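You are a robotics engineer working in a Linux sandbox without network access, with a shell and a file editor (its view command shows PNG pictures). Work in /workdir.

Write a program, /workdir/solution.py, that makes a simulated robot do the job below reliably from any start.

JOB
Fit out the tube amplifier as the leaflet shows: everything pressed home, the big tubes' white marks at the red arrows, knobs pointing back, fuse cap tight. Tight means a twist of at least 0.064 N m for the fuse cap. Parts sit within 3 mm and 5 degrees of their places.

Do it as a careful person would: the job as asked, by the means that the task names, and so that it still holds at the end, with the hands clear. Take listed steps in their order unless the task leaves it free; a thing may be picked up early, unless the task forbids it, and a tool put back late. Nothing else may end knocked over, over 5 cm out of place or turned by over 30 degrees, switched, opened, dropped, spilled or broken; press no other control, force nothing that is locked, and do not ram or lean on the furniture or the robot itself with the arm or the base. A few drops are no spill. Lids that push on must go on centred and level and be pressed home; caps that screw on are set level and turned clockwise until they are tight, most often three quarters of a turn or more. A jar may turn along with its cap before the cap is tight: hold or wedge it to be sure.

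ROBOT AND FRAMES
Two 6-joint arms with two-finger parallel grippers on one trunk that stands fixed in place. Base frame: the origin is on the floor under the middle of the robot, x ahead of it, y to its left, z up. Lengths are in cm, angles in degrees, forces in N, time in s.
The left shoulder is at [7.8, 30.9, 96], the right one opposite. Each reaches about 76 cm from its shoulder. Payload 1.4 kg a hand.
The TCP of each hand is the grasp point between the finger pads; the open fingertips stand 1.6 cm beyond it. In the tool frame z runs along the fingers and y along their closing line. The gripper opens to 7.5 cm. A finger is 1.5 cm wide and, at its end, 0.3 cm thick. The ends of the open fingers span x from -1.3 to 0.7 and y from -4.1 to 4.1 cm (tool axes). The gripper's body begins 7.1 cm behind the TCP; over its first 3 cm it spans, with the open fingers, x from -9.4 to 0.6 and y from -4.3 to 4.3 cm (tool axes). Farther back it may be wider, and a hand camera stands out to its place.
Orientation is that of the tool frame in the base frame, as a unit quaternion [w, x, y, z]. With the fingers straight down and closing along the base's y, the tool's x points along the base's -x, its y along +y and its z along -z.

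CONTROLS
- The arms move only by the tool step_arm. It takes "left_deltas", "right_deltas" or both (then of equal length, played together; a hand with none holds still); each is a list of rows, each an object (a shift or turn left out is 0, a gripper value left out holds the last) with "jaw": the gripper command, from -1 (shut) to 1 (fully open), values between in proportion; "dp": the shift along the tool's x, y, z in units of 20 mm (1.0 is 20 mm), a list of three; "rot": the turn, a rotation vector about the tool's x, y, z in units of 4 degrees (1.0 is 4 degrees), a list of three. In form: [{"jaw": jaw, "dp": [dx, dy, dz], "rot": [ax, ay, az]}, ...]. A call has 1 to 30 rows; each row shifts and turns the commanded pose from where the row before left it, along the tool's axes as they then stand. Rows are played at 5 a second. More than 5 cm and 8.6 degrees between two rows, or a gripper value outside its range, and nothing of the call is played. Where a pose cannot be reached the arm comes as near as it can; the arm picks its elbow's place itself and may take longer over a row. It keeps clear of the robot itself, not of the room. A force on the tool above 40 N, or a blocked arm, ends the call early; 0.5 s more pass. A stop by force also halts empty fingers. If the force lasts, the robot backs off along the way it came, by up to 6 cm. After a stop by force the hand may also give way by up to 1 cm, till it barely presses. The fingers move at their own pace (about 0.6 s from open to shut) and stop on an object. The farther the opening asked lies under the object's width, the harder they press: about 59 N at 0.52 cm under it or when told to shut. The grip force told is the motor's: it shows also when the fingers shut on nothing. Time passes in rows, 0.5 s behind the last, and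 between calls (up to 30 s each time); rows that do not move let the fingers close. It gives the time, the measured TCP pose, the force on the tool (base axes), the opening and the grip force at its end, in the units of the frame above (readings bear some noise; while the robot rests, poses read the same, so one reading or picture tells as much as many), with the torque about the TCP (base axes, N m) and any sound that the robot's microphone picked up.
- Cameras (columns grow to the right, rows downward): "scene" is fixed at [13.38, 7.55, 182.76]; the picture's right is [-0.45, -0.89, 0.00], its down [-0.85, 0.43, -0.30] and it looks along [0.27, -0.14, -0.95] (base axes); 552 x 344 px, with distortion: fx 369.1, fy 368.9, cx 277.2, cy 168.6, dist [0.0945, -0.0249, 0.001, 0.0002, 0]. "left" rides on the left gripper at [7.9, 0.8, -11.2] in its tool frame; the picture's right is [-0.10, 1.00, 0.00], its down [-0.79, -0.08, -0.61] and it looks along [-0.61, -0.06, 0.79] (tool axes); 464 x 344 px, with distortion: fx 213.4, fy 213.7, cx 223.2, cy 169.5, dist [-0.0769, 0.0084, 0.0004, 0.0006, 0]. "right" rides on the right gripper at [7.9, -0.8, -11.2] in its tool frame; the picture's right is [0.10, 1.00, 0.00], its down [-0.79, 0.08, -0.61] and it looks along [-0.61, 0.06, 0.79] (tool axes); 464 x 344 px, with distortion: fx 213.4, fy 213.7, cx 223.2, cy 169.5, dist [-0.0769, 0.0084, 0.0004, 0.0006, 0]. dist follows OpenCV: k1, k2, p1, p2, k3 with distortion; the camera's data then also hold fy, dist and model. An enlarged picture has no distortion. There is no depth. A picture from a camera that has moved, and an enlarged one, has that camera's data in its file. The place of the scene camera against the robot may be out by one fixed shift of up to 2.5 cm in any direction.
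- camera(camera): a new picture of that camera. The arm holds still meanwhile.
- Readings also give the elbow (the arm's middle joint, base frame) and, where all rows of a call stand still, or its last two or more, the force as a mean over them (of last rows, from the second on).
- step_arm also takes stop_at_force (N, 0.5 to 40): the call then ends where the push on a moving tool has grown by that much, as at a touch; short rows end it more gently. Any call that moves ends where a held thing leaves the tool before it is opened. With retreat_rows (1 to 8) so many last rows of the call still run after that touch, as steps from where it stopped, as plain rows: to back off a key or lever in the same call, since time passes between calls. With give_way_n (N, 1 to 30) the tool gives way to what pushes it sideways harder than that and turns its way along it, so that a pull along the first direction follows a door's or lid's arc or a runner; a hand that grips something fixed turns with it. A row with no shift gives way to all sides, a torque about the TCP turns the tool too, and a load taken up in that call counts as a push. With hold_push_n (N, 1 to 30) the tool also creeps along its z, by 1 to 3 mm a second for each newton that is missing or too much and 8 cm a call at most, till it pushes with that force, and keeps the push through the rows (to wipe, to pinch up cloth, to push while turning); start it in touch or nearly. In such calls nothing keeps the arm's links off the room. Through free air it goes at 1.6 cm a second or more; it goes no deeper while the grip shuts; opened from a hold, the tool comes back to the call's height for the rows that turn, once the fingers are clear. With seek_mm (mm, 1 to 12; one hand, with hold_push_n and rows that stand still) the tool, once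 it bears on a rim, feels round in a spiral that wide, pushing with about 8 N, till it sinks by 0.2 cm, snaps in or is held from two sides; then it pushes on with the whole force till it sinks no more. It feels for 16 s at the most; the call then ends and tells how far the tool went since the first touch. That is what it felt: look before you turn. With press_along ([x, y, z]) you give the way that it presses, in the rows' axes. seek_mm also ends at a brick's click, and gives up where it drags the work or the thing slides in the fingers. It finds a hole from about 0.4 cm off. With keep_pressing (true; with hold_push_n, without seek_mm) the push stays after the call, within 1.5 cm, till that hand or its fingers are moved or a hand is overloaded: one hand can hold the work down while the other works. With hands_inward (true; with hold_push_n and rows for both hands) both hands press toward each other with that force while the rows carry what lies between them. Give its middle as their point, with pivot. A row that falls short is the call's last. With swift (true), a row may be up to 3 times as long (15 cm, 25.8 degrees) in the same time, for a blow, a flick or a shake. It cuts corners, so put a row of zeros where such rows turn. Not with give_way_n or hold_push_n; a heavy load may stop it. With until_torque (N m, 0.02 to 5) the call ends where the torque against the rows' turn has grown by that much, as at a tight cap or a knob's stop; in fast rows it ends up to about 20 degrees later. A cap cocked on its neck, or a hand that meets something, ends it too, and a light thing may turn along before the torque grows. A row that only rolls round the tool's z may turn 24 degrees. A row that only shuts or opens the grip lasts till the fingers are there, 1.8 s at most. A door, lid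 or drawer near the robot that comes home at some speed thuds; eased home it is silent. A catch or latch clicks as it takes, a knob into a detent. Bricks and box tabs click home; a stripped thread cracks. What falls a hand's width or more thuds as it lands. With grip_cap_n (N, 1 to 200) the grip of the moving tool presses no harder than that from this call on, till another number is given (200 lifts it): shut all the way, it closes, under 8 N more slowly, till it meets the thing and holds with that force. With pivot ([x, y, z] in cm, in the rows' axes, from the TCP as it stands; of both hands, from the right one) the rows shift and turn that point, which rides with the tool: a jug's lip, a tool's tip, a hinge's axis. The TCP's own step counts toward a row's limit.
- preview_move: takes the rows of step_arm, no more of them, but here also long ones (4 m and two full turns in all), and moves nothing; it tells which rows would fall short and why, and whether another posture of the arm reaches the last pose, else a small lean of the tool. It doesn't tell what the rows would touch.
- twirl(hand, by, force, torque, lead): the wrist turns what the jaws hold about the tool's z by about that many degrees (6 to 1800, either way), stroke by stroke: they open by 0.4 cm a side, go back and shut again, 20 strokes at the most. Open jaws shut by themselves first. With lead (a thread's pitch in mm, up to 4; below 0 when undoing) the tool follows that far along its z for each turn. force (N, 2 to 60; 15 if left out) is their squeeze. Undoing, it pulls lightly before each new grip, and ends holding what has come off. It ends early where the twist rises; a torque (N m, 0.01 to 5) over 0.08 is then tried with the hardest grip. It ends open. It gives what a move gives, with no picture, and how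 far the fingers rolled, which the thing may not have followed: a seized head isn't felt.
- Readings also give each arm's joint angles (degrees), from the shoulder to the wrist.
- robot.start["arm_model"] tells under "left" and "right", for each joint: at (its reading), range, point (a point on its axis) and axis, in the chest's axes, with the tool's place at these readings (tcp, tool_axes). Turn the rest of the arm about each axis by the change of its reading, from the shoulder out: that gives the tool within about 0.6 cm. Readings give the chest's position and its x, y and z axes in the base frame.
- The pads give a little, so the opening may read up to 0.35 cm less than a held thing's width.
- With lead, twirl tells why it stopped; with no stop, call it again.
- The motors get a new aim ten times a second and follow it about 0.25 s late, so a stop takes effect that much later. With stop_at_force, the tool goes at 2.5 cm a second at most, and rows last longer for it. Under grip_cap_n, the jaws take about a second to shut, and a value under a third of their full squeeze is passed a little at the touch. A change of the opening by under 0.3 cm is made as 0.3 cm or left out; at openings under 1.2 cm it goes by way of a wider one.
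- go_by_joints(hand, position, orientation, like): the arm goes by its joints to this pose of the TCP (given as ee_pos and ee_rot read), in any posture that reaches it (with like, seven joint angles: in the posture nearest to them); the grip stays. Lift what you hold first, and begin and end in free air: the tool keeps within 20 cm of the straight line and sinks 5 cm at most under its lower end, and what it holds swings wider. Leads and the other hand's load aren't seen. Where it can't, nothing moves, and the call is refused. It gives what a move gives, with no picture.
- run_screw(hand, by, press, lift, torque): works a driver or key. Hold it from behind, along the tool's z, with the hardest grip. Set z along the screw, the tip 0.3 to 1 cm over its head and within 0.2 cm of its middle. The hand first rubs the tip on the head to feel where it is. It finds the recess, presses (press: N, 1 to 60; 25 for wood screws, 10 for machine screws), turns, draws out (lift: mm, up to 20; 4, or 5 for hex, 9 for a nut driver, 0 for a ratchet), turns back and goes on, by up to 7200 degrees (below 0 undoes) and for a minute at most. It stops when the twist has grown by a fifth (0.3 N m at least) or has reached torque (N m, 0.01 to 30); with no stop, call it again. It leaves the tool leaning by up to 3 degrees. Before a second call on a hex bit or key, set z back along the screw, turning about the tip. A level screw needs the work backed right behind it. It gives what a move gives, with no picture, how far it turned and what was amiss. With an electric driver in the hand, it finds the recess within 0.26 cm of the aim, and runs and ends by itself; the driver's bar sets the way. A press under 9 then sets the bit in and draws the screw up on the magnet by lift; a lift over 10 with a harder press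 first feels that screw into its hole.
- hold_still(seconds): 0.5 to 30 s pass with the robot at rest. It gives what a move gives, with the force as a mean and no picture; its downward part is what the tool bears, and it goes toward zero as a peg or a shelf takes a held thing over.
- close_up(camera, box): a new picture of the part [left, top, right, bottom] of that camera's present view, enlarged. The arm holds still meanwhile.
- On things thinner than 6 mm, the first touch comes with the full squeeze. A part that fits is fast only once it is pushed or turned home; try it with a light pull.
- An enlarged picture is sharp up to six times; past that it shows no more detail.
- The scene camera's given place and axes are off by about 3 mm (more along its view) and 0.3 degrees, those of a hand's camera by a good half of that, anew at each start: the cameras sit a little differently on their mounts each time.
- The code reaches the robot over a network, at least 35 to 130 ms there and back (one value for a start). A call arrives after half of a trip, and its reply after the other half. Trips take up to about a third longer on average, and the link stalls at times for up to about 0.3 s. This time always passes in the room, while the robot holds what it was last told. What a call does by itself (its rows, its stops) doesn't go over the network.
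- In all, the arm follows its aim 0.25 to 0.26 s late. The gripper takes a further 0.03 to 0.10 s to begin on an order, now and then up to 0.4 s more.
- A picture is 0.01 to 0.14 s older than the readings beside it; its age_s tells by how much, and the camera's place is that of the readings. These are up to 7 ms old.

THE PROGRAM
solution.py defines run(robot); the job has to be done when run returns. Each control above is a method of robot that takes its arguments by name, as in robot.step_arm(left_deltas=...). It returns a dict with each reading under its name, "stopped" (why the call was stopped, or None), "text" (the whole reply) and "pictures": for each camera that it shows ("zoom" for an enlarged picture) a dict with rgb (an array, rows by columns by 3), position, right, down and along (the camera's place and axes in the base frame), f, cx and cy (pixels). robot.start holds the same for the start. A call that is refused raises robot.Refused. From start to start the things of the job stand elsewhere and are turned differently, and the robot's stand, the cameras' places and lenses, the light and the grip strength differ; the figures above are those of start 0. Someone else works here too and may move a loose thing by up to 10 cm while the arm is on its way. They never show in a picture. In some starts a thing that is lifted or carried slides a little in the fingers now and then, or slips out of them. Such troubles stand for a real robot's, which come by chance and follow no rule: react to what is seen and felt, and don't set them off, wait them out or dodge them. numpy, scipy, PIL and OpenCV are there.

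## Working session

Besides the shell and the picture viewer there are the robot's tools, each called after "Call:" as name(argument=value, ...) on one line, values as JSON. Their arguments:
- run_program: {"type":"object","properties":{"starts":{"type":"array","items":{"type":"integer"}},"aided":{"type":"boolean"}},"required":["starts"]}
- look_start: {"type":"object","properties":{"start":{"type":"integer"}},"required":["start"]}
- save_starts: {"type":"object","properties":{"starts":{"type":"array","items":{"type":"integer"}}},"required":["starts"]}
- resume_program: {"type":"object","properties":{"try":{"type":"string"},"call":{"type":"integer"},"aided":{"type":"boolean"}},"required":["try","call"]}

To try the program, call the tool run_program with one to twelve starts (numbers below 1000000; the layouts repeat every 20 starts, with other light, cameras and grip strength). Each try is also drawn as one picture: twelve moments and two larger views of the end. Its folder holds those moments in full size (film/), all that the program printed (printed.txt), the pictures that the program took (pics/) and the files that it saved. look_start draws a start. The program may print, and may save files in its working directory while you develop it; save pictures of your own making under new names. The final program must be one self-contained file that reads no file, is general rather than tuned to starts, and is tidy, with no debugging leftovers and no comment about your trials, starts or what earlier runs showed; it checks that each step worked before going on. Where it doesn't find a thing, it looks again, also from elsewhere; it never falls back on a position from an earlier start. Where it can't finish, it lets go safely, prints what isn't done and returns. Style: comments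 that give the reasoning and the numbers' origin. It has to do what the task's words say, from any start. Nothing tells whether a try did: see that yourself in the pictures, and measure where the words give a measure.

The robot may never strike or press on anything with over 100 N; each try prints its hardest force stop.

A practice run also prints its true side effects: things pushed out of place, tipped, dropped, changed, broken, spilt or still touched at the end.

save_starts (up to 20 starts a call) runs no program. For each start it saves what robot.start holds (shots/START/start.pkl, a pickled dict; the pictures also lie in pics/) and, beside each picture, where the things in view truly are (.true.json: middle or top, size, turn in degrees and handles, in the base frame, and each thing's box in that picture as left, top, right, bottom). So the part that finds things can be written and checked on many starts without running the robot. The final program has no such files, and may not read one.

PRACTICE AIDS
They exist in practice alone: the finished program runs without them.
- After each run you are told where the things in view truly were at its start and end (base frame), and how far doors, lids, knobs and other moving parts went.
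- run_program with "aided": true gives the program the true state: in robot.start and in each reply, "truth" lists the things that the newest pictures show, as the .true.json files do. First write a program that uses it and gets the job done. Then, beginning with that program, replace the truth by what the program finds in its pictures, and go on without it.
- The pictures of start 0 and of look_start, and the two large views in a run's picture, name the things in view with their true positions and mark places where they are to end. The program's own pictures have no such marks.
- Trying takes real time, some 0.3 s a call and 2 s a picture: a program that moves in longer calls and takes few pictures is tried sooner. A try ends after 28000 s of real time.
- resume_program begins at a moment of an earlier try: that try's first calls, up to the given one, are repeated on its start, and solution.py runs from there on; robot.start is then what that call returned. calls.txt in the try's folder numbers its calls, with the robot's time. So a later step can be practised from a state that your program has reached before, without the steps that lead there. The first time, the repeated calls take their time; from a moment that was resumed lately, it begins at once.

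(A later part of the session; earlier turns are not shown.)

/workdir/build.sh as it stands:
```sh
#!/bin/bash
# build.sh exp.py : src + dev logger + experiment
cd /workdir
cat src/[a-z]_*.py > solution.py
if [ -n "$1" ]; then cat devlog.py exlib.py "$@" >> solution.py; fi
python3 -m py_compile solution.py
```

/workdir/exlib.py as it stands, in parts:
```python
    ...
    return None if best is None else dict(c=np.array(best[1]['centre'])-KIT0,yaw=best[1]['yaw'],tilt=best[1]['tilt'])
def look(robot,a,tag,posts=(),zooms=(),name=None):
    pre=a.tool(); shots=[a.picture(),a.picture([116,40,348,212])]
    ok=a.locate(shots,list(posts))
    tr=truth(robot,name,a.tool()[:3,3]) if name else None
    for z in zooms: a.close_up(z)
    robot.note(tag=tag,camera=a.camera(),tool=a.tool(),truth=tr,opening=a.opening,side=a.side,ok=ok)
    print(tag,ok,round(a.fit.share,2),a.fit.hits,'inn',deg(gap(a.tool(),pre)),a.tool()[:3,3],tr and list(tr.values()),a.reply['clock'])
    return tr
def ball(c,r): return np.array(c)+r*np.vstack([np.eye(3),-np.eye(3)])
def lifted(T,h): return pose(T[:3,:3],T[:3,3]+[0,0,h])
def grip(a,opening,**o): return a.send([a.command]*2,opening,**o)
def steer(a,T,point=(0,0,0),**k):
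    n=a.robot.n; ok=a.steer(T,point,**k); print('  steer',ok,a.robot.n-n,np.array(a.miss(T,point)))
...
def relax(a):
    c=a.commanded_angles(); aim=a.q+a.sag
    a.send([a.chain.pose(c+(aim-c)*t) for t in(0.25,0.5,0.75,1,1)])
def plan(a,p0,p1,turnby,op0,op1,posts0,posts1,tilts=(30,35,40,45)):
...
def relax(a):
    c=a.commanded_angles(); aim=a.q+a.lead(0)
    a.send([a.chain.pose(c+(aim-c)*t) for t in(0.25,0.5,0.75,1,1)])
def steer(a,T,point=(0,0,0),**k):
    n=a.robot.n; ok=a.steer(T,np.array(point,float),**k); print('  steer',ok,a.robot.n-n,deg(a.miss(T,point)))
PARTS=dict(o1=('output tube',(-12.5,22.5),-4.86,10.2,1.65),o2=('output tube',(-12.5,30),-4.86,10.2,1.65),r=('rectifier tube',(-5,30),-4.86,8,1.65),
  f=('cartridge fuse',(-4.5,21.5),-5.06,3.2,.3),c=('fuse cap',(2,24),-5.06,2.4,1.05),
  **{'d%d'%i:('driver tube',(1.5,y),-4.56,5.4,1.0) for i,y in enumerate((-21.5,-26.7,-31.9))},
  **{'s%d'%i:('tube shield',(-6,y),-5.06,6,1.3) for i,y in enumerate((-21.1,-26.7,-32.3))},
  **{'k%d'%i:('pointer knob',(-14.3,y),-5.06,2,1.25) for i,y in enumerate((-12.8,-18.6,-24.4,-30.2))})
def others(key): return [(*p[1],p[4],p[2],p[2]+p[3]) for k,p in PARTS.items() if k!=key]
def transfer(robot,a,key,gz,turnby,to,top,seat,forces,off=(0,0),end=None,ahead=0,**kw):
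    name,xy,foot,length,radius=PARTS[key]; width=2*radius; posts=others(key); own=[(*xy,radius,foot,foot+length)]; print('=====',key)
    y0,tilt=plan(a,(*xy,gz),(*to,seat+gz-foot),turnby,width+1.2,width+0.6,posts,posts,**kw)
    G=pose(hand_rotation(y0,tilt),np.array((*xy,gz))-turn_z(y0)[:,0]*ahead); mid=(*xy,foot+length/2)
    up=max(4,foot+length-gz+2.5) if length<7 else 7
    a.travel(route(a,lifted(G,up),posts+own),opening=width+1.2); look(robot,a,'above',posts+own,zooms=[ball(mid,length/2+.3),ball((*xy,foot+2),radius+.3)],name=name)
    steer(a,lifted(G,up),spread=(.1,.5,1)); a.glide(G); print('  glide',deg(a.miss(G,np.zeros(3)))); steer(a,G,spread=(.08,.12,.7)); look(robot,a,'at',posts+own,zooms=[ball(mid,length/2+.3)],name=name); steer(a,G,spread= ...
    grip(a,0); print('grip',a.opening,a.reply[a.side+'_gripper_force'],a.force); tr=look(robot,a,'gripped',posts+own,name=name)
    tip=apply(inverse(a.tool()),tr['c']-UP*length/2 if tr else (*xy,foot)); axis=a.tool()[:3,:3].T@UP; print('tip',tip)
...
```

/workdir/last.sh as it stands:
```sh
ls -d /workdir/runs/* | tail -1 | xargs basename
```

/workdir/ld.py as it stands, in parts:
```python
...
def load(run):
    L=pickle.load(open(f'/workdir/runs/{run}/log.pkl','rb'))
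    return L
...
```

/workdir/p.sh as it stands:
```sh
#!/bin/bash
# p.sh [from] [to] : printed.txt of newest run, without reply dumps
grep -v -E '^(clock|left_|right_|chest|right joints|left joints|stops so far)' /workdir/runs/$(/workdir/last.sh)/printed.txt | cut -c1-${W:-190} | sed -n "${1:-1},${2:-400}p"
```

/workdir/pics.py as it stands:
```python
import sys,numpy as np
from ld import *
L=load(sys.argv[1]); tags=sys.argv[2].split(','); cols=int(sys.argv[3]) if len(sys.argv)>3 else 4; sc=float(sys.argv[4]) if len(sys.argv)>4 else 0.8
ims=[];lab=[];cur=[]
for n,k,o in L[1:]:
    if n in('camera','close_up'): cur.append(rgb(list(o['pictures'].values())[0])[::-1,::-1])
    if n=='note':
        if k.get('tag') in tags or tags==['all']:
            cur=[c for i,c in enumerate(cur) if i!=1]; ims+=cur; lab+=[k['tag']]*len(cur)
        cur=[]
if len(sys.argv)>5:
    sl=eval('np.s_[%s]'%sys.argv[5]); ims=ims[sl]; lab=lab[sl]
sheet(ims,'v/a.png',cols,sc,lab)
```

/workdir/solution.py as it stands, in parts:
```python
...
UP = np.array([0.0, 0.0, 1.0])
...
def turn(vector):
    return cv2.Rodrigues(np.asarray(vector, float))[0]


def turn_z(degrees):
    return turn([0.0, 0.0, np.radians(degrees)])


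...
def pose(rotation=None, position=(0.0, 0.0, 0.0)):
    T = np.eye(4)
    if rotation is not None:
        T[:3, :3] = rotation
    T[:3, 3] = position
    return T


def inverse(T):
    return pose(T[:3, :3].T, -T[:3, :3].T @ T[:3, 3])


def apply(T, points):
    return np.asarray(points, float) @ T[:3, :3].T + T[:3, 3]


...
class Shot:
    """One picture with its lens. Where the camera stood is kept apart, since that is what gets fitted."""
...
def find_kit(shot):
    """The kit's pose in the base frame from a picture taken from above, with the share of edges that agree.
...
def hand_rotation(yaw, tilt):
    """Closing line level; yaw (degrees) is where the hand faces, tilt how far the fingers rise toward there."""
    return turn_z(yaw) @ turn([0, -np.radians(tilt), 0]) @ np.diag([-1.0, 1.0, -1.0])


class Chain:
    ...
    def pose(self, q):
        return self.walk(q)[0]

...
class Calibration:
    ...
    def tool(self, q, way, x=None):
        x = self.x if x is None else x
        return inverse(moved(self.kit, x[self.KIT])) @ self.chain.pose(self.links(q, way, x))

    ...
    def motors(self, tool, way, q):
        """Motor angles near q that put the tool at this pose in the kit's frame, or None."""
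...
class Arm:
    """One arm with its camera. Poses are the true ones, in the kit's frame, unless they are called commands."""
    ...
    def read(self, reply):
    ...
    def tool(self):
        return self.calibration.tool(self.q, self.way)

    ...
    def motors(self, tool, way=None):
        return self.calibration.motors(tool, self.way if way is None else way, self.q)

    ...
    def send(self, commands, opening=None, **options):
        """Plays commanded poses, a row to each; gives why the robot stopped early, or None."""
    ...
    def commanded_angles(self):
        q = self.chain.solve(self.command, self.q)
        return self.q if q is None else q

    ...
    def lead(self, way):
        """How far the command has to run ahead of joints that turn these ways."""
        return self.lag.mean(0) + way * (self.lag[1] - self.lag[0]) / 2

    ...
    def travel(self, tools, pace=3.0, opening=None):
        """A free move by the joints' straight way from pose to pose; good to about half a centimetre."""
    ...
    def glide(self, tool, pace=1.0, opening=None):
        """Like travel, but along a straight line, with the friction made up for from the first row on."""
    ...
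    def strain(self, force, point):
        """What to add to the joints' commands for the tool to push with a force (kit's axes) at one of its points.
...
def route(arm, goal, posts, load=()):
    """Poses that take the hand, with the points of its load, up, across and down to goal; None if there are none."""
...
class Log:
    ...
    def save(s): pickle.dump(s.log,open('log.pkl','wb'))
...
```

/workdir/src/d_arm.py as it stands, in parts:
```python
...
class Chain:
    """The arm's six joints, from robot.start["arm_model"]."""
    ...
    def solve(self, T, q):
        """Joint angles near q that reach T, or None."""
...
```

View /workdir/v/a.png

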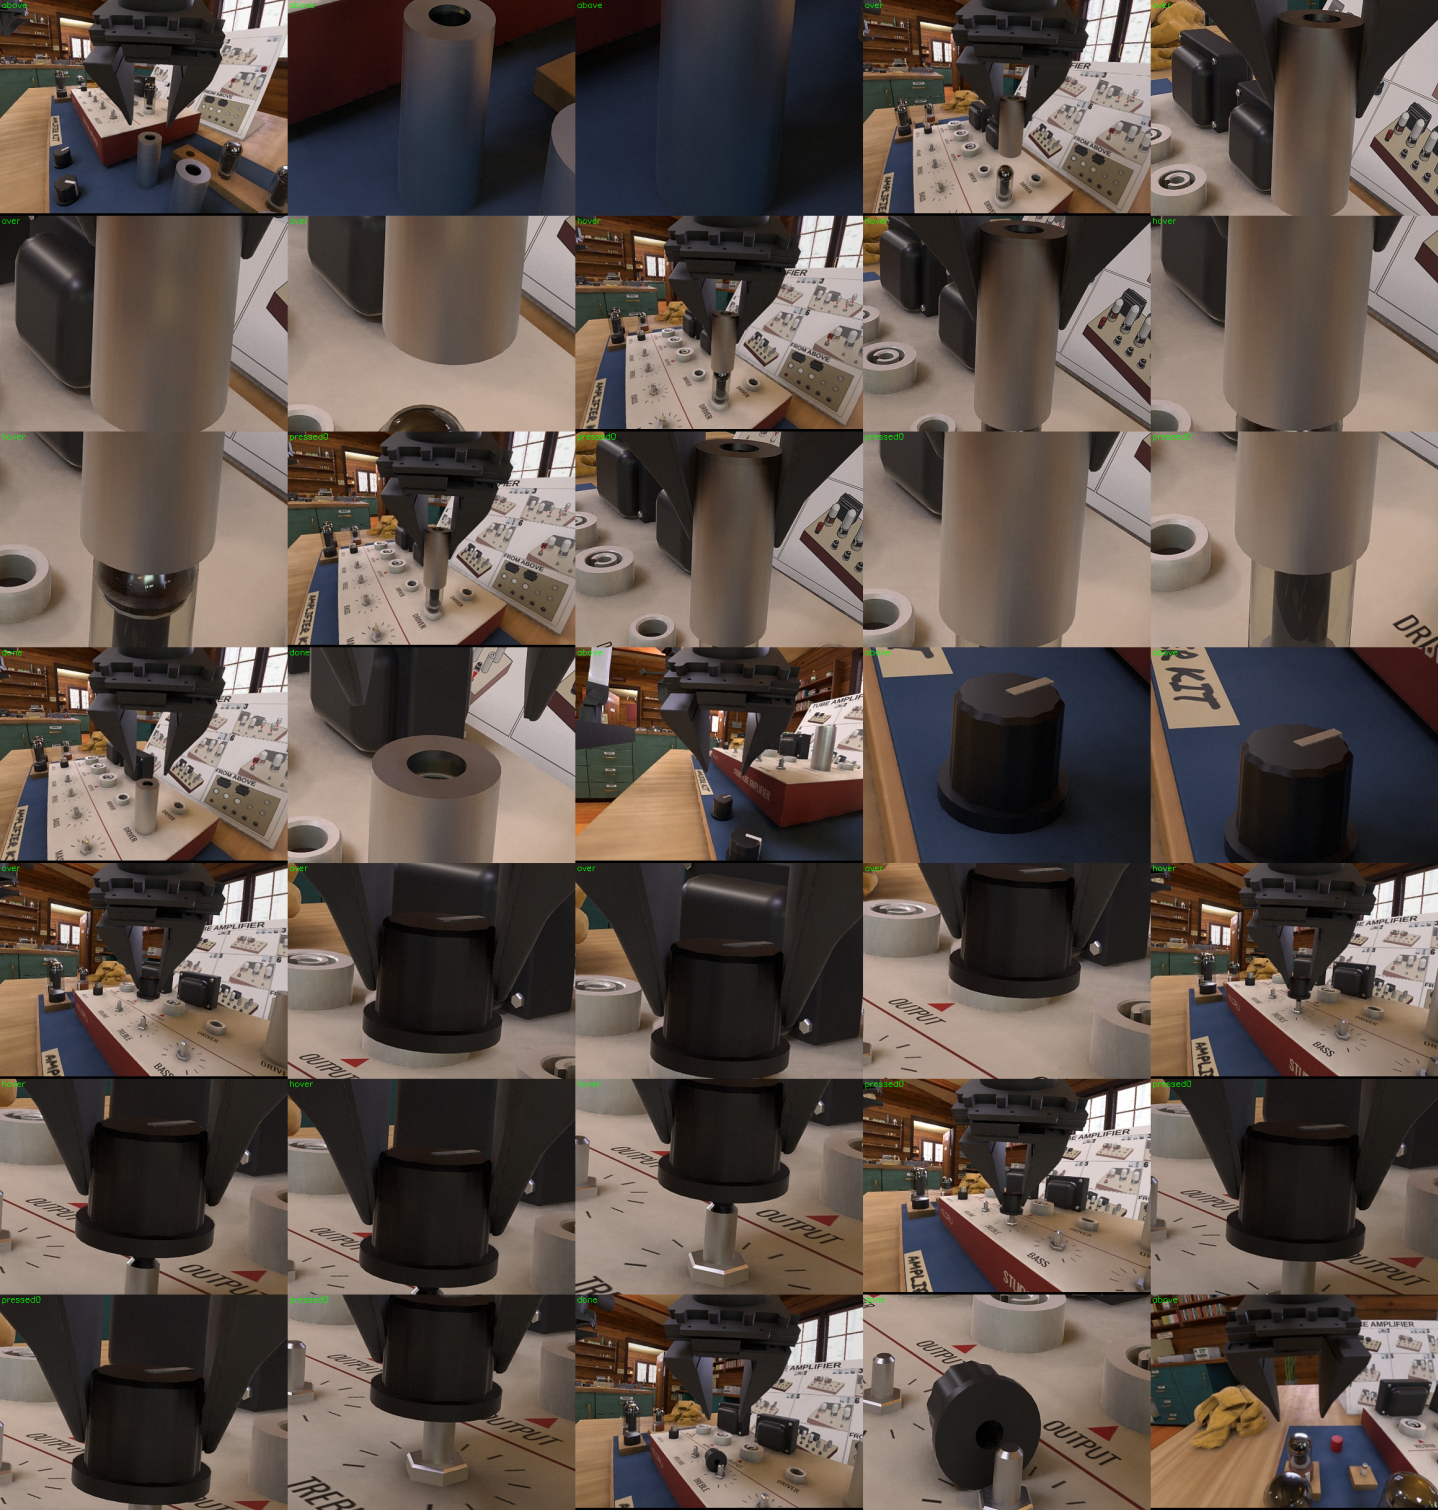

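```bash
cd /workdir && python3 pics.py 012_start0 above,hover,pressed,done 5 0.62 39:80
```

```text
(no output)
```

View /workdir/v/a.png

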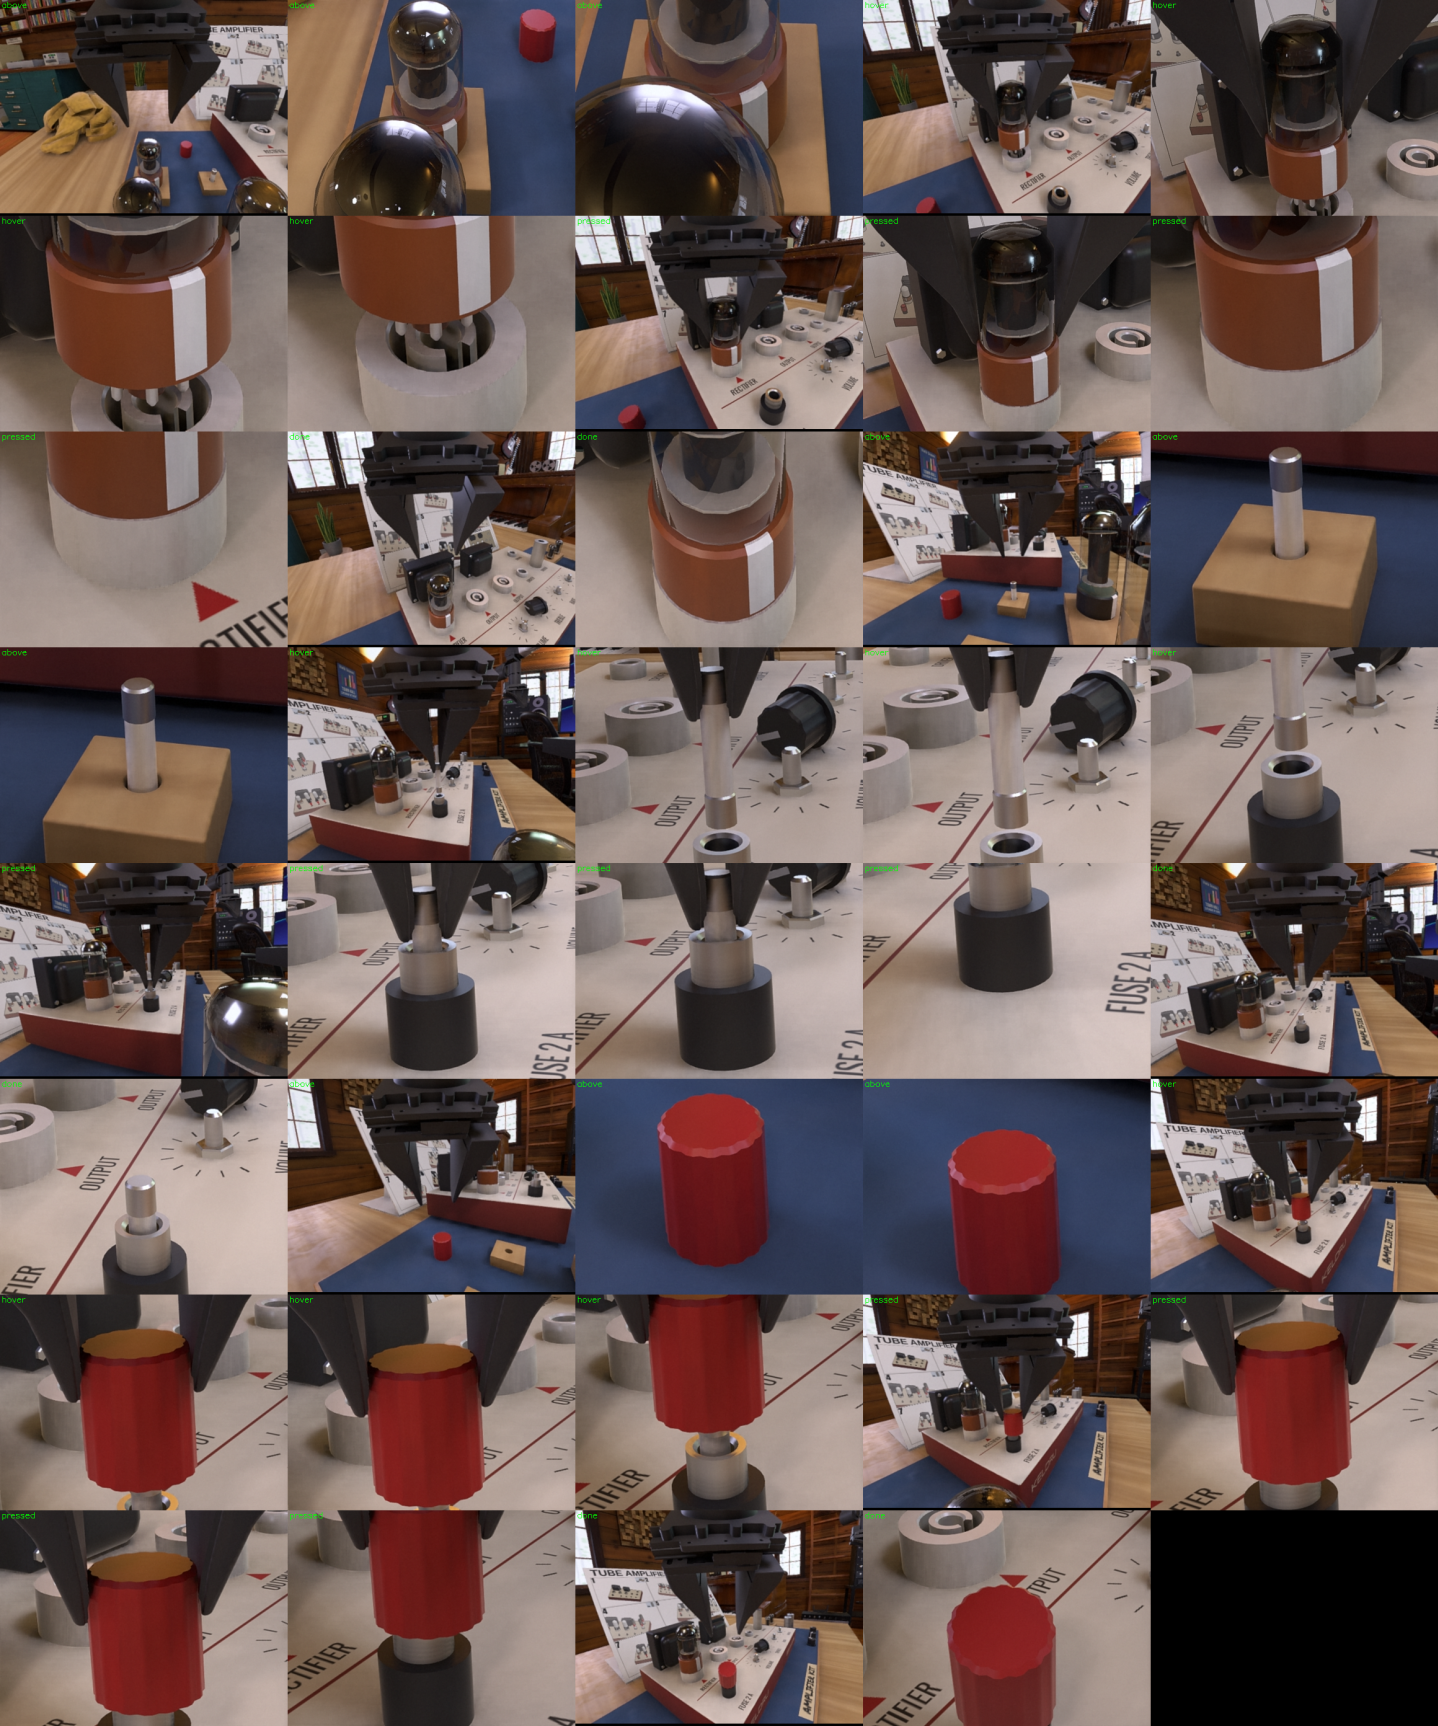

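```bash
cd /workdir
python3 - <<'E'
s=open('exlib.py').read()
a=s.index('def transfer(robot,a,key')
s=s[:a]+'''
class Held: pass
def pick(robot,a,key,gz,turnby,to,seat,ahead=0,**kw):
    name,xy,foot,length,radius=PARTS[key]; width=2*radius; posts=others(key); own=[(*xy,radius,foot,foot+length)]; print('=====',key)
    y0,tilt=plan(a,(*xy,gz),(*to,seat+gz-foot),turnby,width+1.2,width+0.6,posts,posts,**kw)
    G=pose(hand_rotation(y0,tilt),np.array((*xy,gz))-turn_z(y0)[:,0]*ahead); mid=(*xy,foot+length/2)
    up=max(4,foot+length-gz+2.5) if length<7 else 7
    a.travel(route(a,lifted(G,up),posts+own),opening=width+1.2); look(robot,a,'above',posts+own,zooms=[ball(mid,length/2+.3),ball((*xy,foot+2),radius+.3)],name=name,quiet=1)
    a.steer(lifted(G,up),spread=(.1,.5,1)); a.glide(G); look(robot,a,'at',posts+own,zooms=[ball(mid,length/2+.3)],name=name,quiet=1); a.steer(G,spread=(.08,.15,.7))
    grip(a,0); tr=look(robot,a,'gripped',posts+own,name=name,quiet=1)
    h=Held(); h.key,h.name,h.length,h.radius,h.posts,h.to,h.up=key,name,length,radius,posts,to,up
    h.tip=apply(inverse(a.tool()),tr['c']-UP*length/2 if tr else (*xy,foot)); h.axis=a.tool()[:3,:3].T@UP
    a.glide(lifted(a.tool(),3),pace=0.6)
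    R=turn_z(turnby)@hand_rotation(y0,tilt); h.R=turn(np.cross(R@h.axis,UP))@R
    h.load=[h.tip+h.axis*z+h.R.T@[radius*np.cos(t),radius*np.sin(t),0] for z in np.linspace(0,length,5) for t in np.arange(8)*np.pi/4]
    return h
def at(h,z,off=(0,0)): return pose(h.R,np.array([*h.to,z])+[*off,0]-h.R@h.tip)
def held(robot,a,h,tag,zoom=True):
    T=a.tool(); c=apply(T,h.tip)
    return look(robot,a,tag,h.posts+[(*c[:2],h.radius,c[2],c[2]+h.length)],zooms=[ball(apply(T,h.tip+h.axis*min(3,h.length/2)),min(3,h.length/2)+.3),ball(apply(T,h.tip+h.axis*.7),1.8)][:2*zoom],name=h.name,quiet=1)
def where(a,h): return apply(a.tool(),h.tip)-[*h.to,0]
def base_for(a,T):
    q=a.motors(T); return q+a.lead(np.sign(q-a.q)*(abs(q-a.q)>0.003))
def push(a,base,h,forces):
    return a.send([a.chain.pose(base+np.clip(a.strain(np.array(f,float),h.tip),-.15,.15)) for f in forces])
def rub(a,base,h,down,r0,r1,n=30):
    t=np.arange(1,n+1); r=r0+(r1-r0)*t/n
    return push(a,base,h,np.stack([r*np.cos(t*.63),r*np.sin(t*.63),-down+0*r],1))
def trials(robot,a,h,top,offs,down=3):
    a.travel(route(a,at(h,top+2.5),h.posts,h.load)); tr=held(robot,a,h,'over')
    if tr: h.tip=apply(inverse(a.tool()),tr['c'])-h.axis*h.length/2
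    for off in offs:
        a.glide(at(h,top+.5,off),pace=.5); held(robot,a,h,'hover'); n=robot.n; a.steer(at(h,top+.45,off),h.tip,spread=(.04,.3,.7)); n=robot.n-n; w0=where(a,h)
        a.glide(at(h,top-.1,off),pace=.3); w1=where(a,h); base=a.commanded_angles()
        push(a,base,h,[(0,0,-down/2),(0,0,-down),(0,0,-down)]); w2=where(a,h); tr=held(robot,a,h,'touch'); w3=where(a,h)
        print(np.array(off),n,w0,w1,w2,w3,tr and tr['c']-[*h.to,h.length/2])
        for i in range(5):
            if where(a,h)[2]<top-.3: break
            rub(a,base,h,down,i*.8,i*.8+.8); print('       rub',i,where(a,h),a.force)
        push(a,base,h,[(0,0,-down)]*2); tr=held(robot,a,h,'in'); print('       end',where(a,h),tr and tr['c']-[*h.to,h.length/2])
        relax(a); a.glide(lifted(a.tool(),top+1.2-where(a,h)[2]),pace=.4)
'''
s=s.replace("def look(robot,a,tag,posts=(),zooms=(),name=None):","def look(robot,a,tag,posts=(),zooms=(),name=None,quiet=0):").replace("    print(tag,ok,round","    if not quiet or not ok: print(tag,ok,round")
open('exlib.py','w').write(s)
E
cat > e4.py <<'E'
def run(robot):
    robot=Log(robot)
    try:
        kit,_=find_kit(Shot(robot.start['pictures']['scene']))
        O=[(0,0),(.1,0),(-.1,0),(0,.1),(0,-.1),(.2,0),(-.15,.15),(0,-.3)]
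        a=Arm(robot,'right',kit); home=a.tool()
        a.travel([pose(hand_rotation(10,15),(-10,-15,18))]); look(robot,a,'first')
        h=pick(robot,a,'k1',-2.95,40,(-6.6,-6.5),0.1,ahead=.3); trials(robot,a,h,1.34,O)
        # built-in seek
        a.glide(at(h,1.6,(.15,.1)),pace=.5); held(robot,a,h,'hover'); a.steer(at(h,1.5,(.15,.1)),h.tip); print('before',where(a,h))
        print(a.send([a.command]*2,hold_push_n=25,seek_mm=4,press_along=list(h.R.T@-UP)),where(a,h)); print(a.reply['text'][-400:]); print(held(robot,a,h,'seek'))
        print(a.send([a.command]*10,hold_push_n=25,press_along=list(h.R.T@-UP)),where(a,h),a.force); print(a.reply['text'][-300:]); print(held(robot,a,h,'seek'))
        grip(a,3); a.glide(lifted(a.tool(),5))
        h=pick(robot,a,'d1',-1.0,0,(6,-12.5),0.14); trials(robot,a,h,0.82,O)
        a.glide(at(h,1.2,(.15,.1)),pace=.5); held(robot,a,h,'hover'); a.steer(at(h,1.0,(.15,.1)),h.tip); print('before',where(a,h))
        print(a.send([a.command]*2,hold_push_n=25,seek_mm=4,press_along=list(h.R.T@-UP)),where(a,h)); print(a.reply['text'][-400:]); print(held(robot,a,h,'seek'))
        print(a.send([a.command]*10,hold_push_n=25,press_along=list(h.R.T@-UP)),where(a,h),a.force); print(a.reply['text'][-300:]); print(held(robot,a,h,'seek'))
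    finally: robot.save()
E
./build.sh e4.py; python3 mock.py 2>&1 | cut -c1-150 | grep -E 'plan|MOCK|Err|mock|line'
```

```text
plan [  0.93   0.48  50.8  -30.    45.  ]
plan [ 1.63  1.18 56.74  0.   45.  ]
mock time 16.460126876831055
```

Call:
run_program(starts=[1], aided=true)

```text
start 1: the program ran to its end; ended at 692 s after 529 calls; force stops 0; side effects: ta driver is still touched; picture: runs/013_start1/film.png
truly, at the start (base frame, cm): rectifier tube middle [53.0, 30.0, 79.6], turned -55.0 degrees; output tube middle [45.5, 22.5, 80.7], turned -140.0 degrees; output tube middle [45.5, 30.0, 80.7], turned -70.0 degrees; driver tube middle [59.5, -21.5, 78.6], turned -90.0 degrees; driver tube middle [59.5, -26.7, 78.6], turned -90.0 degrees; driver tube middle [59.5, -31.9, 78.6], turned -90.0 degrees; tube shield middle [52.0, -21.1, 78.4], turned -90.0 degrees; tube shield middle [52.0, -26.7, 78.4], turned -90.0 degrees; tube shield middle [52.0, -32.3, 78.4], turned -90.0 degrees; fuse cap middle [60.0, 24.0, 76.6], turned -90.0 degrees; pointer knob middle [43.7, -12.8, 76.4], turned -65.0 degrees; pointer knob middle [43.7, -18.6, 76.4], turned -130.0 degrees; pointer knob middle [43.7, -24.4, 76.4], turned -25.0 degrees; pointer knob middle [43.7, -30.2, 76.4], turned -105.0 degrees; amplifier kit board middle [55.0, 0.0, 75.7], turned -90.0 degrees; amplifier chassis middle [58.0, 0.0, 81.2], turned -90.0 degrees
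truly, at the end (base frame, cm): rectifier tube middle [53.0, 30.0, 79.6], turned -55.0 degrees; output tube middle [45.5, 22.5, 80.7], turned -140.0 degrees; output tube middle [45.5, 30.0, 80.7], turned -70.0 degrees; driver tube middle [59.5, -21.5, 78.6], turned -90.0 degrees; driver tube middle [64.0, -12.5, 83.3], turned -91.0 degrees; driver tube middle [59.5, -31.9, 78.6], turned -90.0 degrees; tube shield middle [52.0, -21.1, 78.4], turned -90.0 degrees; tube shield middle [52.0, -26.7, 78.4], turned -90.0 degrees; tube shield middle [52.0, -32.3, 78.4], turned -90.0 degrees; fuse cap middle [60.0, 24.0, 76.6], turned -90.0 degrees; pointer knob middle [43.7, -12.8, 76.4], turned -65.0 degrees; pointer knob middle [55.8, -3.4, 81.4], turned -92.0 degrees; pointer knob middle [43.7, -24.4, 76.4], turned -25.0 degrees; pointer knob middle [43.7, -30.2, 76.4], turned -105.0 degrees; amplifier chassis middle [58.0, 0.0, 81.2], turned -90.0 degrees; amplifier kit board middle [55.0, 0.0, 75.7], turned -90.0 degrees
.05  0.99] [0.1  0.03 0.75] [-0.01 -0.11  0.13] [ 0.05 -0.06  0.24] [0.1  0.   0.24]
       end [ 0.07 -0.06  0.24] [0.1  0.   0.24]
[-0.1  0. ] 8 [-0.26 -0.01  0.93] [-0.12 -0.03  0.71] [-0.1  -0.09  0.54] [-0.04 -0.05  0.67] [-0.1   0.    0.64]
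       rub 0 [-0.   -0.07  0.29] [ 0.8 -0.4  2.5]
       end [-0.02 -0.07  0.25] [0.   0.   0.24]
[0.  0.1] 8 [-0.04  0.03  0.39] [-0.03  0.05  0.31] [-0.1   0.02  0.13] [-0.01 -0.05  0.24] [0.   0.   0.24]
       end [-0.01 -0.05  0.24] [0.   0.   0.24]
[ 0.  -0.1] 4 [-0.02 -0.1   0.93] [0.04 0.02 0.95] [-0.06 -0.06  0.55] [-0.02 -0.05  0.63] [0.   0.   0.64]
       rub 0 [-0.02 -0.07  0.47] [-0.9  0.2  0.5]
       end [-0.04 -0.07  0.36] [0.   0.   0.34]
[0.2 0. ] 8 [ 0.07 -0.04  0.94] [0.27 0.2  0.88] [0.23 0.21 0.75] [0.26 0.23 0.82] [0.2  0.3  0.84]
       rub 0 [0.21 0.23 0.79] [-2.1  0.3  2.4]
       rub 1 [ 0.02 -0.11  0.44] [ 1.7 -0.2  0.4]
       end [-0.03 -0.07  0.32] [0.   0.   0.34]
[-0.15  0.15] 7 [-0.15  0.15  0.75] [-0.05  0.45  0.83] [-0.1   0.46  0.73] [-0.05  0.49  0.82] [-0.1   0.5   0.84]
       rub 0 [-0.11  0.51  0.76] [-2.6 -0.6  2. ]
       rub 1 [-0.22  0.45  0.77] [-2.5 -1.   0.3]
       rub 2 [-0.02  0.21  0.67] [-1.9 -1.1  0.2]
       rub 3 [0.06 0.18 0.56] [-0.6 -0.8 -0.6]
       rub 4 [0.07 0.14 0.49] [-0.7 -0.3  0.6]
       end [-0.04 -0.05  0.25] [0.   0.   0.24]
[ 0.  -0.3] 8 [-0.08 -0.31  0.77] [ 0.14 -0.02  0.87] [-0.08 -0.06  0.46] [-0.03 -0.06  0.55] [0.   0.   0.54]
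       rub 0 [-0.04 -0.08  0.3 ] [-0.2  0.6 -0.6]
       end [-0.05 -0.07  0.27] [ 0.   -0.1   0.24]
before [-0.05  0.03  0.58]
None [ 0.08  0.05 -0.01]
ight_gripper_width: 1.93
right_gripper_force: 56.8
right_joint angles: [19.1, 54.4, 0.0, 66.3, 16.3, 103.0, 17.5]
right_elbow: [28.19, -22.3, 111.41]
right joints allow a turn about the tool's z of: [100.0, -140.0]
the right tool went since the first touch: [0.04, -0.01, -0.01]
chest position: [-0.03, 0.0, 96.0]
chest axes: [[1.0, 0.0, 0.0003], [0.0, 1.0, 0.0], [-0.0003, 0.0, 1.0]]
stops so far: 1
{'c': array([  6.1 , -12.5 ,   2.94]), 'yaw': -91.0, 'tilt': 0}
None [ 0.23 -0.27 -0.03] [-14.7  -4.2  21.4]
ht_joint angles: [19.3, 54.6, 0.0, 66.9, 15.2, 103.9, 17.5]
right_elbow: [28.2, -22.2, 111.3]
right joints allow a turn about the tool's z of: [100.0, -140.0]
chest position: [-0.06, -0.0, 96.0]
chest axes: [[1.0, 0.0, 0.0009], [0.0, 1.0, 0.0001], [-0.0009, -0.0001, 1.0]]
heard: snap
stops so far: 1
{'c': array([  6.  , -12.5 ,   2.84]), 'yaw': -91.0, 'tilt': 1}
```

```bash
cd /workdir && ./p.sh 1 85
```

```text
first True 0.93 878 inn [ 1.36  1.62  1.13 -0.93 -2.4   2.9 ] [ -8.64 -13.71  18.99] None 5.1
===== k1
plan [  0.92   0.48  49.07 -30.    45.  ]
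[0 0] 5 [ 0.01 -0.06  1.56] [ 0.08 -0.02  1.35] [ 0.11 -0.    1.26] [ 0.18 -0.06  1.33] [0.2  0.   1.34]
       rub 0 [ 0.28 -0.17  1.36] [0.3 0.2 3.6]
       rub 1 [ 0.32 -0.21  1.36] [-3.3 -1.1  3.4]
       rub 2 [ 0.36 -0.18  1.36] [-0.9 -0.6  1.6]
       rub 3 [ 0.63 -0.19  1.41] [ 0.2 -0.1  2.5]
       rub 4 [ 0.93 -0.27  1.36] [-1.2 -2.   0.6]
       end [ 0.96 -0.38  1.36] [ 0.9  -0.3   1.34]
[0.1 0. ] 3 [0.07 0.03 1.9 ] [0.19 0.22 1.44] [0.09 0.17 1.26] [0.1  0.19 1.32] [0.1  0.2  1.34]
       rub 0 [0.18 0.21 1.34] [-1.4  0.   4.8]
       rub 1 [0.26 0.16 1.37] [-1.9 -0.2  3.4]
       rub 2 [0.49 0.09 1.33] [-1.2 -0.5  3.9]
       rub 3 [ 0.69 -0.25  1.38] [-1.2  0.   1.5]
       rub 4 [ 1.13 -0.35  1.35] [-2.1 -0.9  1.9]
       end [ 1.07 -0.45  1.31] [ 1.1  -0.4   1.34]
[-0.1  0. ] 8 [-0.06 -0.06  1.35] [-0.01  0.26  1.41] [-0.05  0.26  1.34] [-0.04  0.29  1.32] [-0.    0.3   1.34]
       rub 0 [-0.07  0.25  1.25] [-0.5 -0.1  1.6]
       rub 1 [-0.03 -0.07  1.24] [ 1.   1.5 -0.7]
       rub 2 [ 0.01 -0.09  1.22] [-1.  -0.5  0.5]
       rub 3 [ 0.63 -0.64  1.71] [-2.1 -1.3  0.5]
       rub 4 [ 0.84 -0.69  1.77] [-1.5 -1.1  0.5]
       end [ 0.06 -0.74  1.32] [ 0.1  -0.7   1.34]
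[0.  0.1] 7 [-0.01  0.11  1.66] [0.06 0.31 1.34] [0.02 0.28 1.26] [0.03 0.31 1.31] [-0.    0.3   1.34]
       rub 0 [0.06 0.31 1.31] [-2.6 -1.4  4. ]
       rub 1 [0.14 0.32 1.33] [-1.5  0.4  3.2]
       rub 2 [0.33 0.07 1.33] [-2.2 -0.4  2.8]
       rub 3 [ 0.64 -0.18  1.34] [-0.5 -0.8  2.6]
       rub 4 [ 0.91 -0.39  1.36] [ 0.3 -0.6  0.5]
       end [ 0.89 -0.36  1.3 ] [ 0.9  -0.3   1.34]
[ 0.  -0.1] 5 [-0.02 -0.12  1.87] [0.02 0.12 1.32] [0.02 0.11 1.26] [0.03 0.12 1.31] [-0.    0.1   1.34]
       rub 0 [0.06 0.1  1.31] [-3.  -0.7  3.9]
       rub 1 [0.13 0.09 1.32] [-2.5 -1.6  4.5]
       rub 2 [ 0.08 -0.06  0.43] [-1.8 -0.8  0.8]
       end [ 0.01 -0.03  0.35] [-0.    0.    0.44]
[0.2 0. ] 0 [ 0.2  -0.    1.86] [0.31 0.07 1.26] [0.29 0.06 1.19] [0.33 0.07 1.28] [0.3  0.1  1.34]
       rub 0 [0.38 0.09 1.29] [ 0.  -1.1  5.3]
       rub 1 [0.4  0.08 1.3 ] [-2.5 -1.5  4.2]
       rub 2 [ 0.54 -0.02  1.29] [-2.4 -1.6  3.8]
       rub 3 [0.73 0.02 1.3 ] [-2.3 -1.5  2.2]
       rub 4 [1.04 0.08 1.48] [-1.  -1.4  1.2]
       end [ 1.01 -0.03  1.28] [1.   0.   1.34]
[-0.15  0.15] 7 [-0.14  0.19  2.09] [-0.11  0.42  1.32] [-0.14  0.46  1.28] [-0.11  0.43  1.3 ] [-0.1   0.4   1.34]
       rub 0 [-0.06  0.42  1.3 ] [-2.7 -0.7  3.4]
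       rub 1 [0.09 0.39 1.31] [-1.1 -0.1  3.1]
       rub 2 [0.17 0.29 1.28] [-2.9 -1.4  2.3]
       rub 3 [ 0.57 -0.15  1.36] [-0.2 -0.8  1.2]
       rub 4 [ 0.84 -0.52  1.29] [-0.8 -0.5  0.2]
       end [ 0.87 -0.69  1.27] [ 0.9  -0.7   1.34]
[ 0.  -0.3] 4 [-0.03 -0.29  2.  ] [ 0.02 -0.08  1.31] [-0.03 -0.09  1.15] [ 0.   -0.08  1.2 ] [-0.    0.    1.24]
       rub 0 [ 0.03 -0.11  0.56] [1.4 1.  0.8]
       end [-0.01 -0.04  0.49] [-0.    0.    0.54]
before [0.2 0.1 1.5]
None [ 3.01  2.01 -0.47]
8, -0.08, -0.01]
the right tool went since the first touch: [1.7, 1.08, -0.36]
{'c': array([-3.6 , -4.6 ,  0.94]), 'yaw': -92.0, 'tilt': 0}
None [ 4.69  2.85 -0.39] [-6.9 -3.1 18.7]
7
seek False 0.36 99 inn [0. 0. 0. 0. 0. 0.] [-2.51 -3.64  1.51] [array([-2.2 , -3.5 ,  0.94]), -92.0, 1] 398.3
{'c': array([-2.2 , -3.5 ,  0.94]), 'yaw': -92.0, 'tilt': 1}
===== d1
plan [ 1.63  1.18 60.45  0.   45.  ]
[0 0] 8 [-0.09 -0.04  0.9 ] [-0.13 -0.06  0.8 ] [-0.19 -0.06  0.67] [-0.15  0.01  0.81] [-0.1   0.    0.84]
       rub 0 [-0.04 -0.05  0.3 ] [-2.2 -0.5  1.3]
       end [-0.02 -0.09  0.25] [0.   0.   0.24]
[0.1 0. ] 8 [-0.01 -0.05  0.99] [0.1  0.03 0.75] [-0.01 -0.11  0.13] [ 0.05 -0.06  0.24] [0.1  0.   0.24]
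       end [ 0.07 -0.06  0.24] [0.1  0.   0.24]
[-0.1  0. ] 8 [-0.26 -0.01  0.93] [-0.12 -0.03  0.71] [-0.1  -0.09  0.54] [-0.04 -0.05  0.67] [-0.1   0.    0.64]
       rub 0 [-0.   -0.07  0.29] [ 0.8 -0.4  2.5]
       end [-0.02 -0.07  0.25] [0.   0.   0.24]
[0.  0.1] 8 [-0.04  0.03  0.39] [-0.03  0.05  0.31] [-0.1   0.02  0.13] [-0.01 -0.05  0.24] [0.   0.   0.24]
       end [-0.01 -0.05  0.24] [0.   0.   0.24]
[ 0.  -0.1] 4 [-0.02 -0.1   0.93] [0.04 0.02 0.95] [-0.06 -0.06  0.55] [-0.02 -0.05  0.63] [0.   0.   0.64]
       rub 0 [-0.02 -0.07  0.47] [-0.9  0.2  0.5]
       end [-0.04 -0.07  0.36] [0.   0.   0.34]
[0.2 0. ] 8 [ 0.07 -0.04  0.94] [0.27 0.2  0.88] [0.23 0.21 0.75] [0.26 0.23 0.82] [0.2  0.3  0.84]
       rub 0 [0.21 0.23 0.79] [-2.1  0.3  2.4]
       rub 1 [ 0.02 -0.11  0.44] [ 1.7 -0.2  0.4]
       end [-0.03 -0.07  0.32] [0.   0.   0.34]
[-0.15  0.15] 7 [-0.15  0.15  0.75] [-0.05  0.45  0.83] [-0.1   0.46  0.73] [-0.05  0.49  0.82] [-0.1   0.5   0.84]
       rub 0 [-0.11  0.51  0.76] [-2.6 -0.6  2. ]
       rub 1 [-0.22  0.45  0.77] [-2.5 -1.   0.3]
       rub 2 [-0.02  0.21  0.67] [-1.9 -1.1  0.2]
```

```bash
cd /workdir && cat > t12.py <<'E'
import numpy as np,pickle,glob,sys
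exec(''.join(open(f).read() for f in sorted(glob.glob('src/[a-z]_*.py'))))
from ld import *
np.set_printoptions(linewidth=200,suppress=True,precision=2)
L=load(sys.argv[1]); s=L[0][2]; side=sys.argv[2]; t0,t1=float(sys.argv[3]),float(sys.argv[4])
chest = pose(np.array(s["chest axes"], float).T, s["chest position"])
ch=Chain(s['arm_model'][side],chest)
def rd(o):
    w,x,y,z=o[side+'_ee_rot']; return pose(Rotation.from_quat([x,y,z,w]).as_matrix(),o[side+'_ee_pos'])
C=rd(s); t=0; pq=pc=ch.rest
f=lambda v:' '.join('%5.2f'%x for x in np.degrees(v))
for n,k,o in L[1:]:
    if n=='note' and t0<t<t1: print('--',k.get('tag'))
    if n!='step_arm' or side+'_deltas' not in k: continue
    for r in k[side+'_deltas']: C=C@pose(turn(np.radians(r['rot'])*4),np.array(r['dp'])*2)
    told=np.radians(o[side+'_joint angles'])[ch.joints]; c=ch.solve(C,told); t=o['clock']
    if t0<t<t1: print('%2d'%len(k[side+'_deltas']),'dc',f(c-pc),'|dq',f(told-pq),'|lag',f(c-told),np.array(o[side+'_ee_pos']))
    pq,pc=told,c
    if o['stopped'] or 'hold_push_n' in k: C=rd(o)
E
python3 t12.py 013_start1 right 100 165
```

```text
30 dc -0.12 -0.07 -0.18 -0.89  0.29 -0.03 |dq -0.20  0.20  0.10 -0.70  0.30  0.10 |lag -0.46  1.10  0.66 -0.11  0.05 -0.38 [51.98 -6.52 83.5 ]
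30 dc -0.12 -0.07 -0.18 -0.86  0.28 -0.02 |dq -0.10  0.00 -0.10 -0.10  0.80 -0.20 |lag -0.48  1.03  0.57 -0.88 -0.48 -0.20 [52.18 -6.84 83.54]
30 dc -0.11 -0.07 -0.18 -0.90  0.21 -0.01 |dq -0.30  0.50 -0.30 -0.70  0.20  0.00 |lag -0.29  0.45  0.69 -1.07 -0.46 -0.21 [52.64 -6.93 83.54]
 2 dc  0.59  0.38  0.93  4.55 -1.44  0.13 |dq  0.10  0.00 -0.20  0.50 -0.50 -0.10 |lag  0.20  0.83  1.82  2.97 -1.41  0.02 [52.45 -6.79 83.49]
-- in
 5 dc -0.18 -1.03 -1.96 -2.97  1.46 -0.08 |dq  0.20 -0.10 -0.20  0.20  0.30  0.10 |lag -0.18 -0.10  0.06 -0.20 -0.25 -0.16 [52.52 -6.69 83.66]
 5 dc -0.00 -2.27 -1.33  2.62 -0.00 -0.00 |dq  0.00 -1.30 -0.80  2.00  0.00  0.00 |lag -0.18 -1.07 -0.47  0.43 -0.25 -0.16 [52.52 -6.69 84.76]
 5 dc  1.19 -0.50  2.64 -1.06 -1.14  1.06 |dq  1.00 -0.50  1.50 -0.20 -0.90  0.90 |lag  0.02 -1.07  0.67 -0.44 -0.48 -0.00 [51.38 -5.91 84.33]
-- hover
 3 dc -0.00  2.61  0.00 -0.00  1.74 -0.90 |dq  0.10  0.90  0.10  0.00  0.80 -0.40 |lag -0.08  0.64  0.57 -0.44  0.46 -0.50 [51.29 -6.2  83.55]
 3 dc -0.00 -0.00  0.00 -0.00  0.27 -0.00 |dq  0.10  0.00  0.00 -0.10  0.50  0.00 |lag -0.18  0.64  0.57 -0.34  0.23 -0.50 [51.33 -6.24 83.59]
 3 dc -0.00 -0.00  0.00 -0.00 -0.00 -0.18 |dq  0.00  0.10  0.00  0.00  0.10  0.00 |lag -0.18  0.54  0.57 -0.34  0.13 -0.69 [51.33 -6.25 83.58]
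 3 dc -0.00 -0.00  0.00 -0.00 -0.00 -0.06 |dq  0.00  0.00  0.00  0.00  0.00  0.00 |lag -0.18  0.54  0.57 -0.34  0.13 -0.75 [51.34 -6.25 83.58]
 3 dc -0.00 -0.00  0.00 -0.00 -0.00 -0.12 |dq  0.00  0.00  0.00  0.00  0.00  0.00 |lag -0.18  0.54  0.57 -0.34  0.13 -0.87 [51.34 -6.25 83.58]
 3 dc -0.00 -0.00  0.00 -0.00 -0.00 -0.06 |dq  0.00 -0.10  0.00  0.00  0.00 -0.30 |lag -0.18  0.64  0.57 -0.34  0.13 -0.63 [51.33 -6.22 83.6 ]
 3 dc -0.00 -0.00  0.00 -0.00  0.30 -0.00 |dq -0.10  0.10  0.00  0.00  0.00 -0.10 |lag -0.08  0.54  0.57 -0.34  0.43 -0.53 [51.35 -6.33 83.55]
 3 dc -0.00 -0.00  0.00 -0.00  0.12  1.23 |dq  0.10  0.00  0.00  0.00  0.50  0.50 |lag -0.18  0.54  0.57 -0.34  0.06  0.20 [51.36 -6.36 83.55]
 3 dc -0.88 -1.94  0.41 -1.20 -2.32 -0.42 |dq -0.50 -0.10  0.00 -0.40 -1.60  0.10 |lag -0.57 -1.30  0.97 -1.14 -0.66 -0.32 [51.5  -6.25 83.65]
 3 dc -0.00  1.06  0.74  2.30 -0.33 -0.03 |dq  0.00  0.10  0.20 -0.20 -0.10  0.00 |lag -0.57 -0.34  1.51  1.37 -0.89 -0.35 [51.46 -6.25 83.56]
-- touch
30 dc -0.12 -0.07 -0.19 -0.90  0.31 -0.03 |dq -0.10 -0.20  0.40 -0.50 -0.30  0.00 |lag -0.59 -0.22  0.93  0.96 -0.28 -0.38 [51.44 -6.3  83.58]
30 dc -0.12 -0.07 -0.18 -0.89  0.32 -0.04 |dq -0.30 -0.20  0.10  0.20  0.20 -0.10 |lag -0.41 -0.09  0.64 -0.12 -0.16 -0.32 [51.52 -6.64 83.56]
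30 dc -0.12 -0.08 -0.19 -0.93  0.28 -0.02 |dq -0.10  0.00  0.10 -0.30  0.00  0.00 |lag -0.43 -0.17  0.36 -0.75  0.12 -0.34 [51.54 -6.66 83.54]
```

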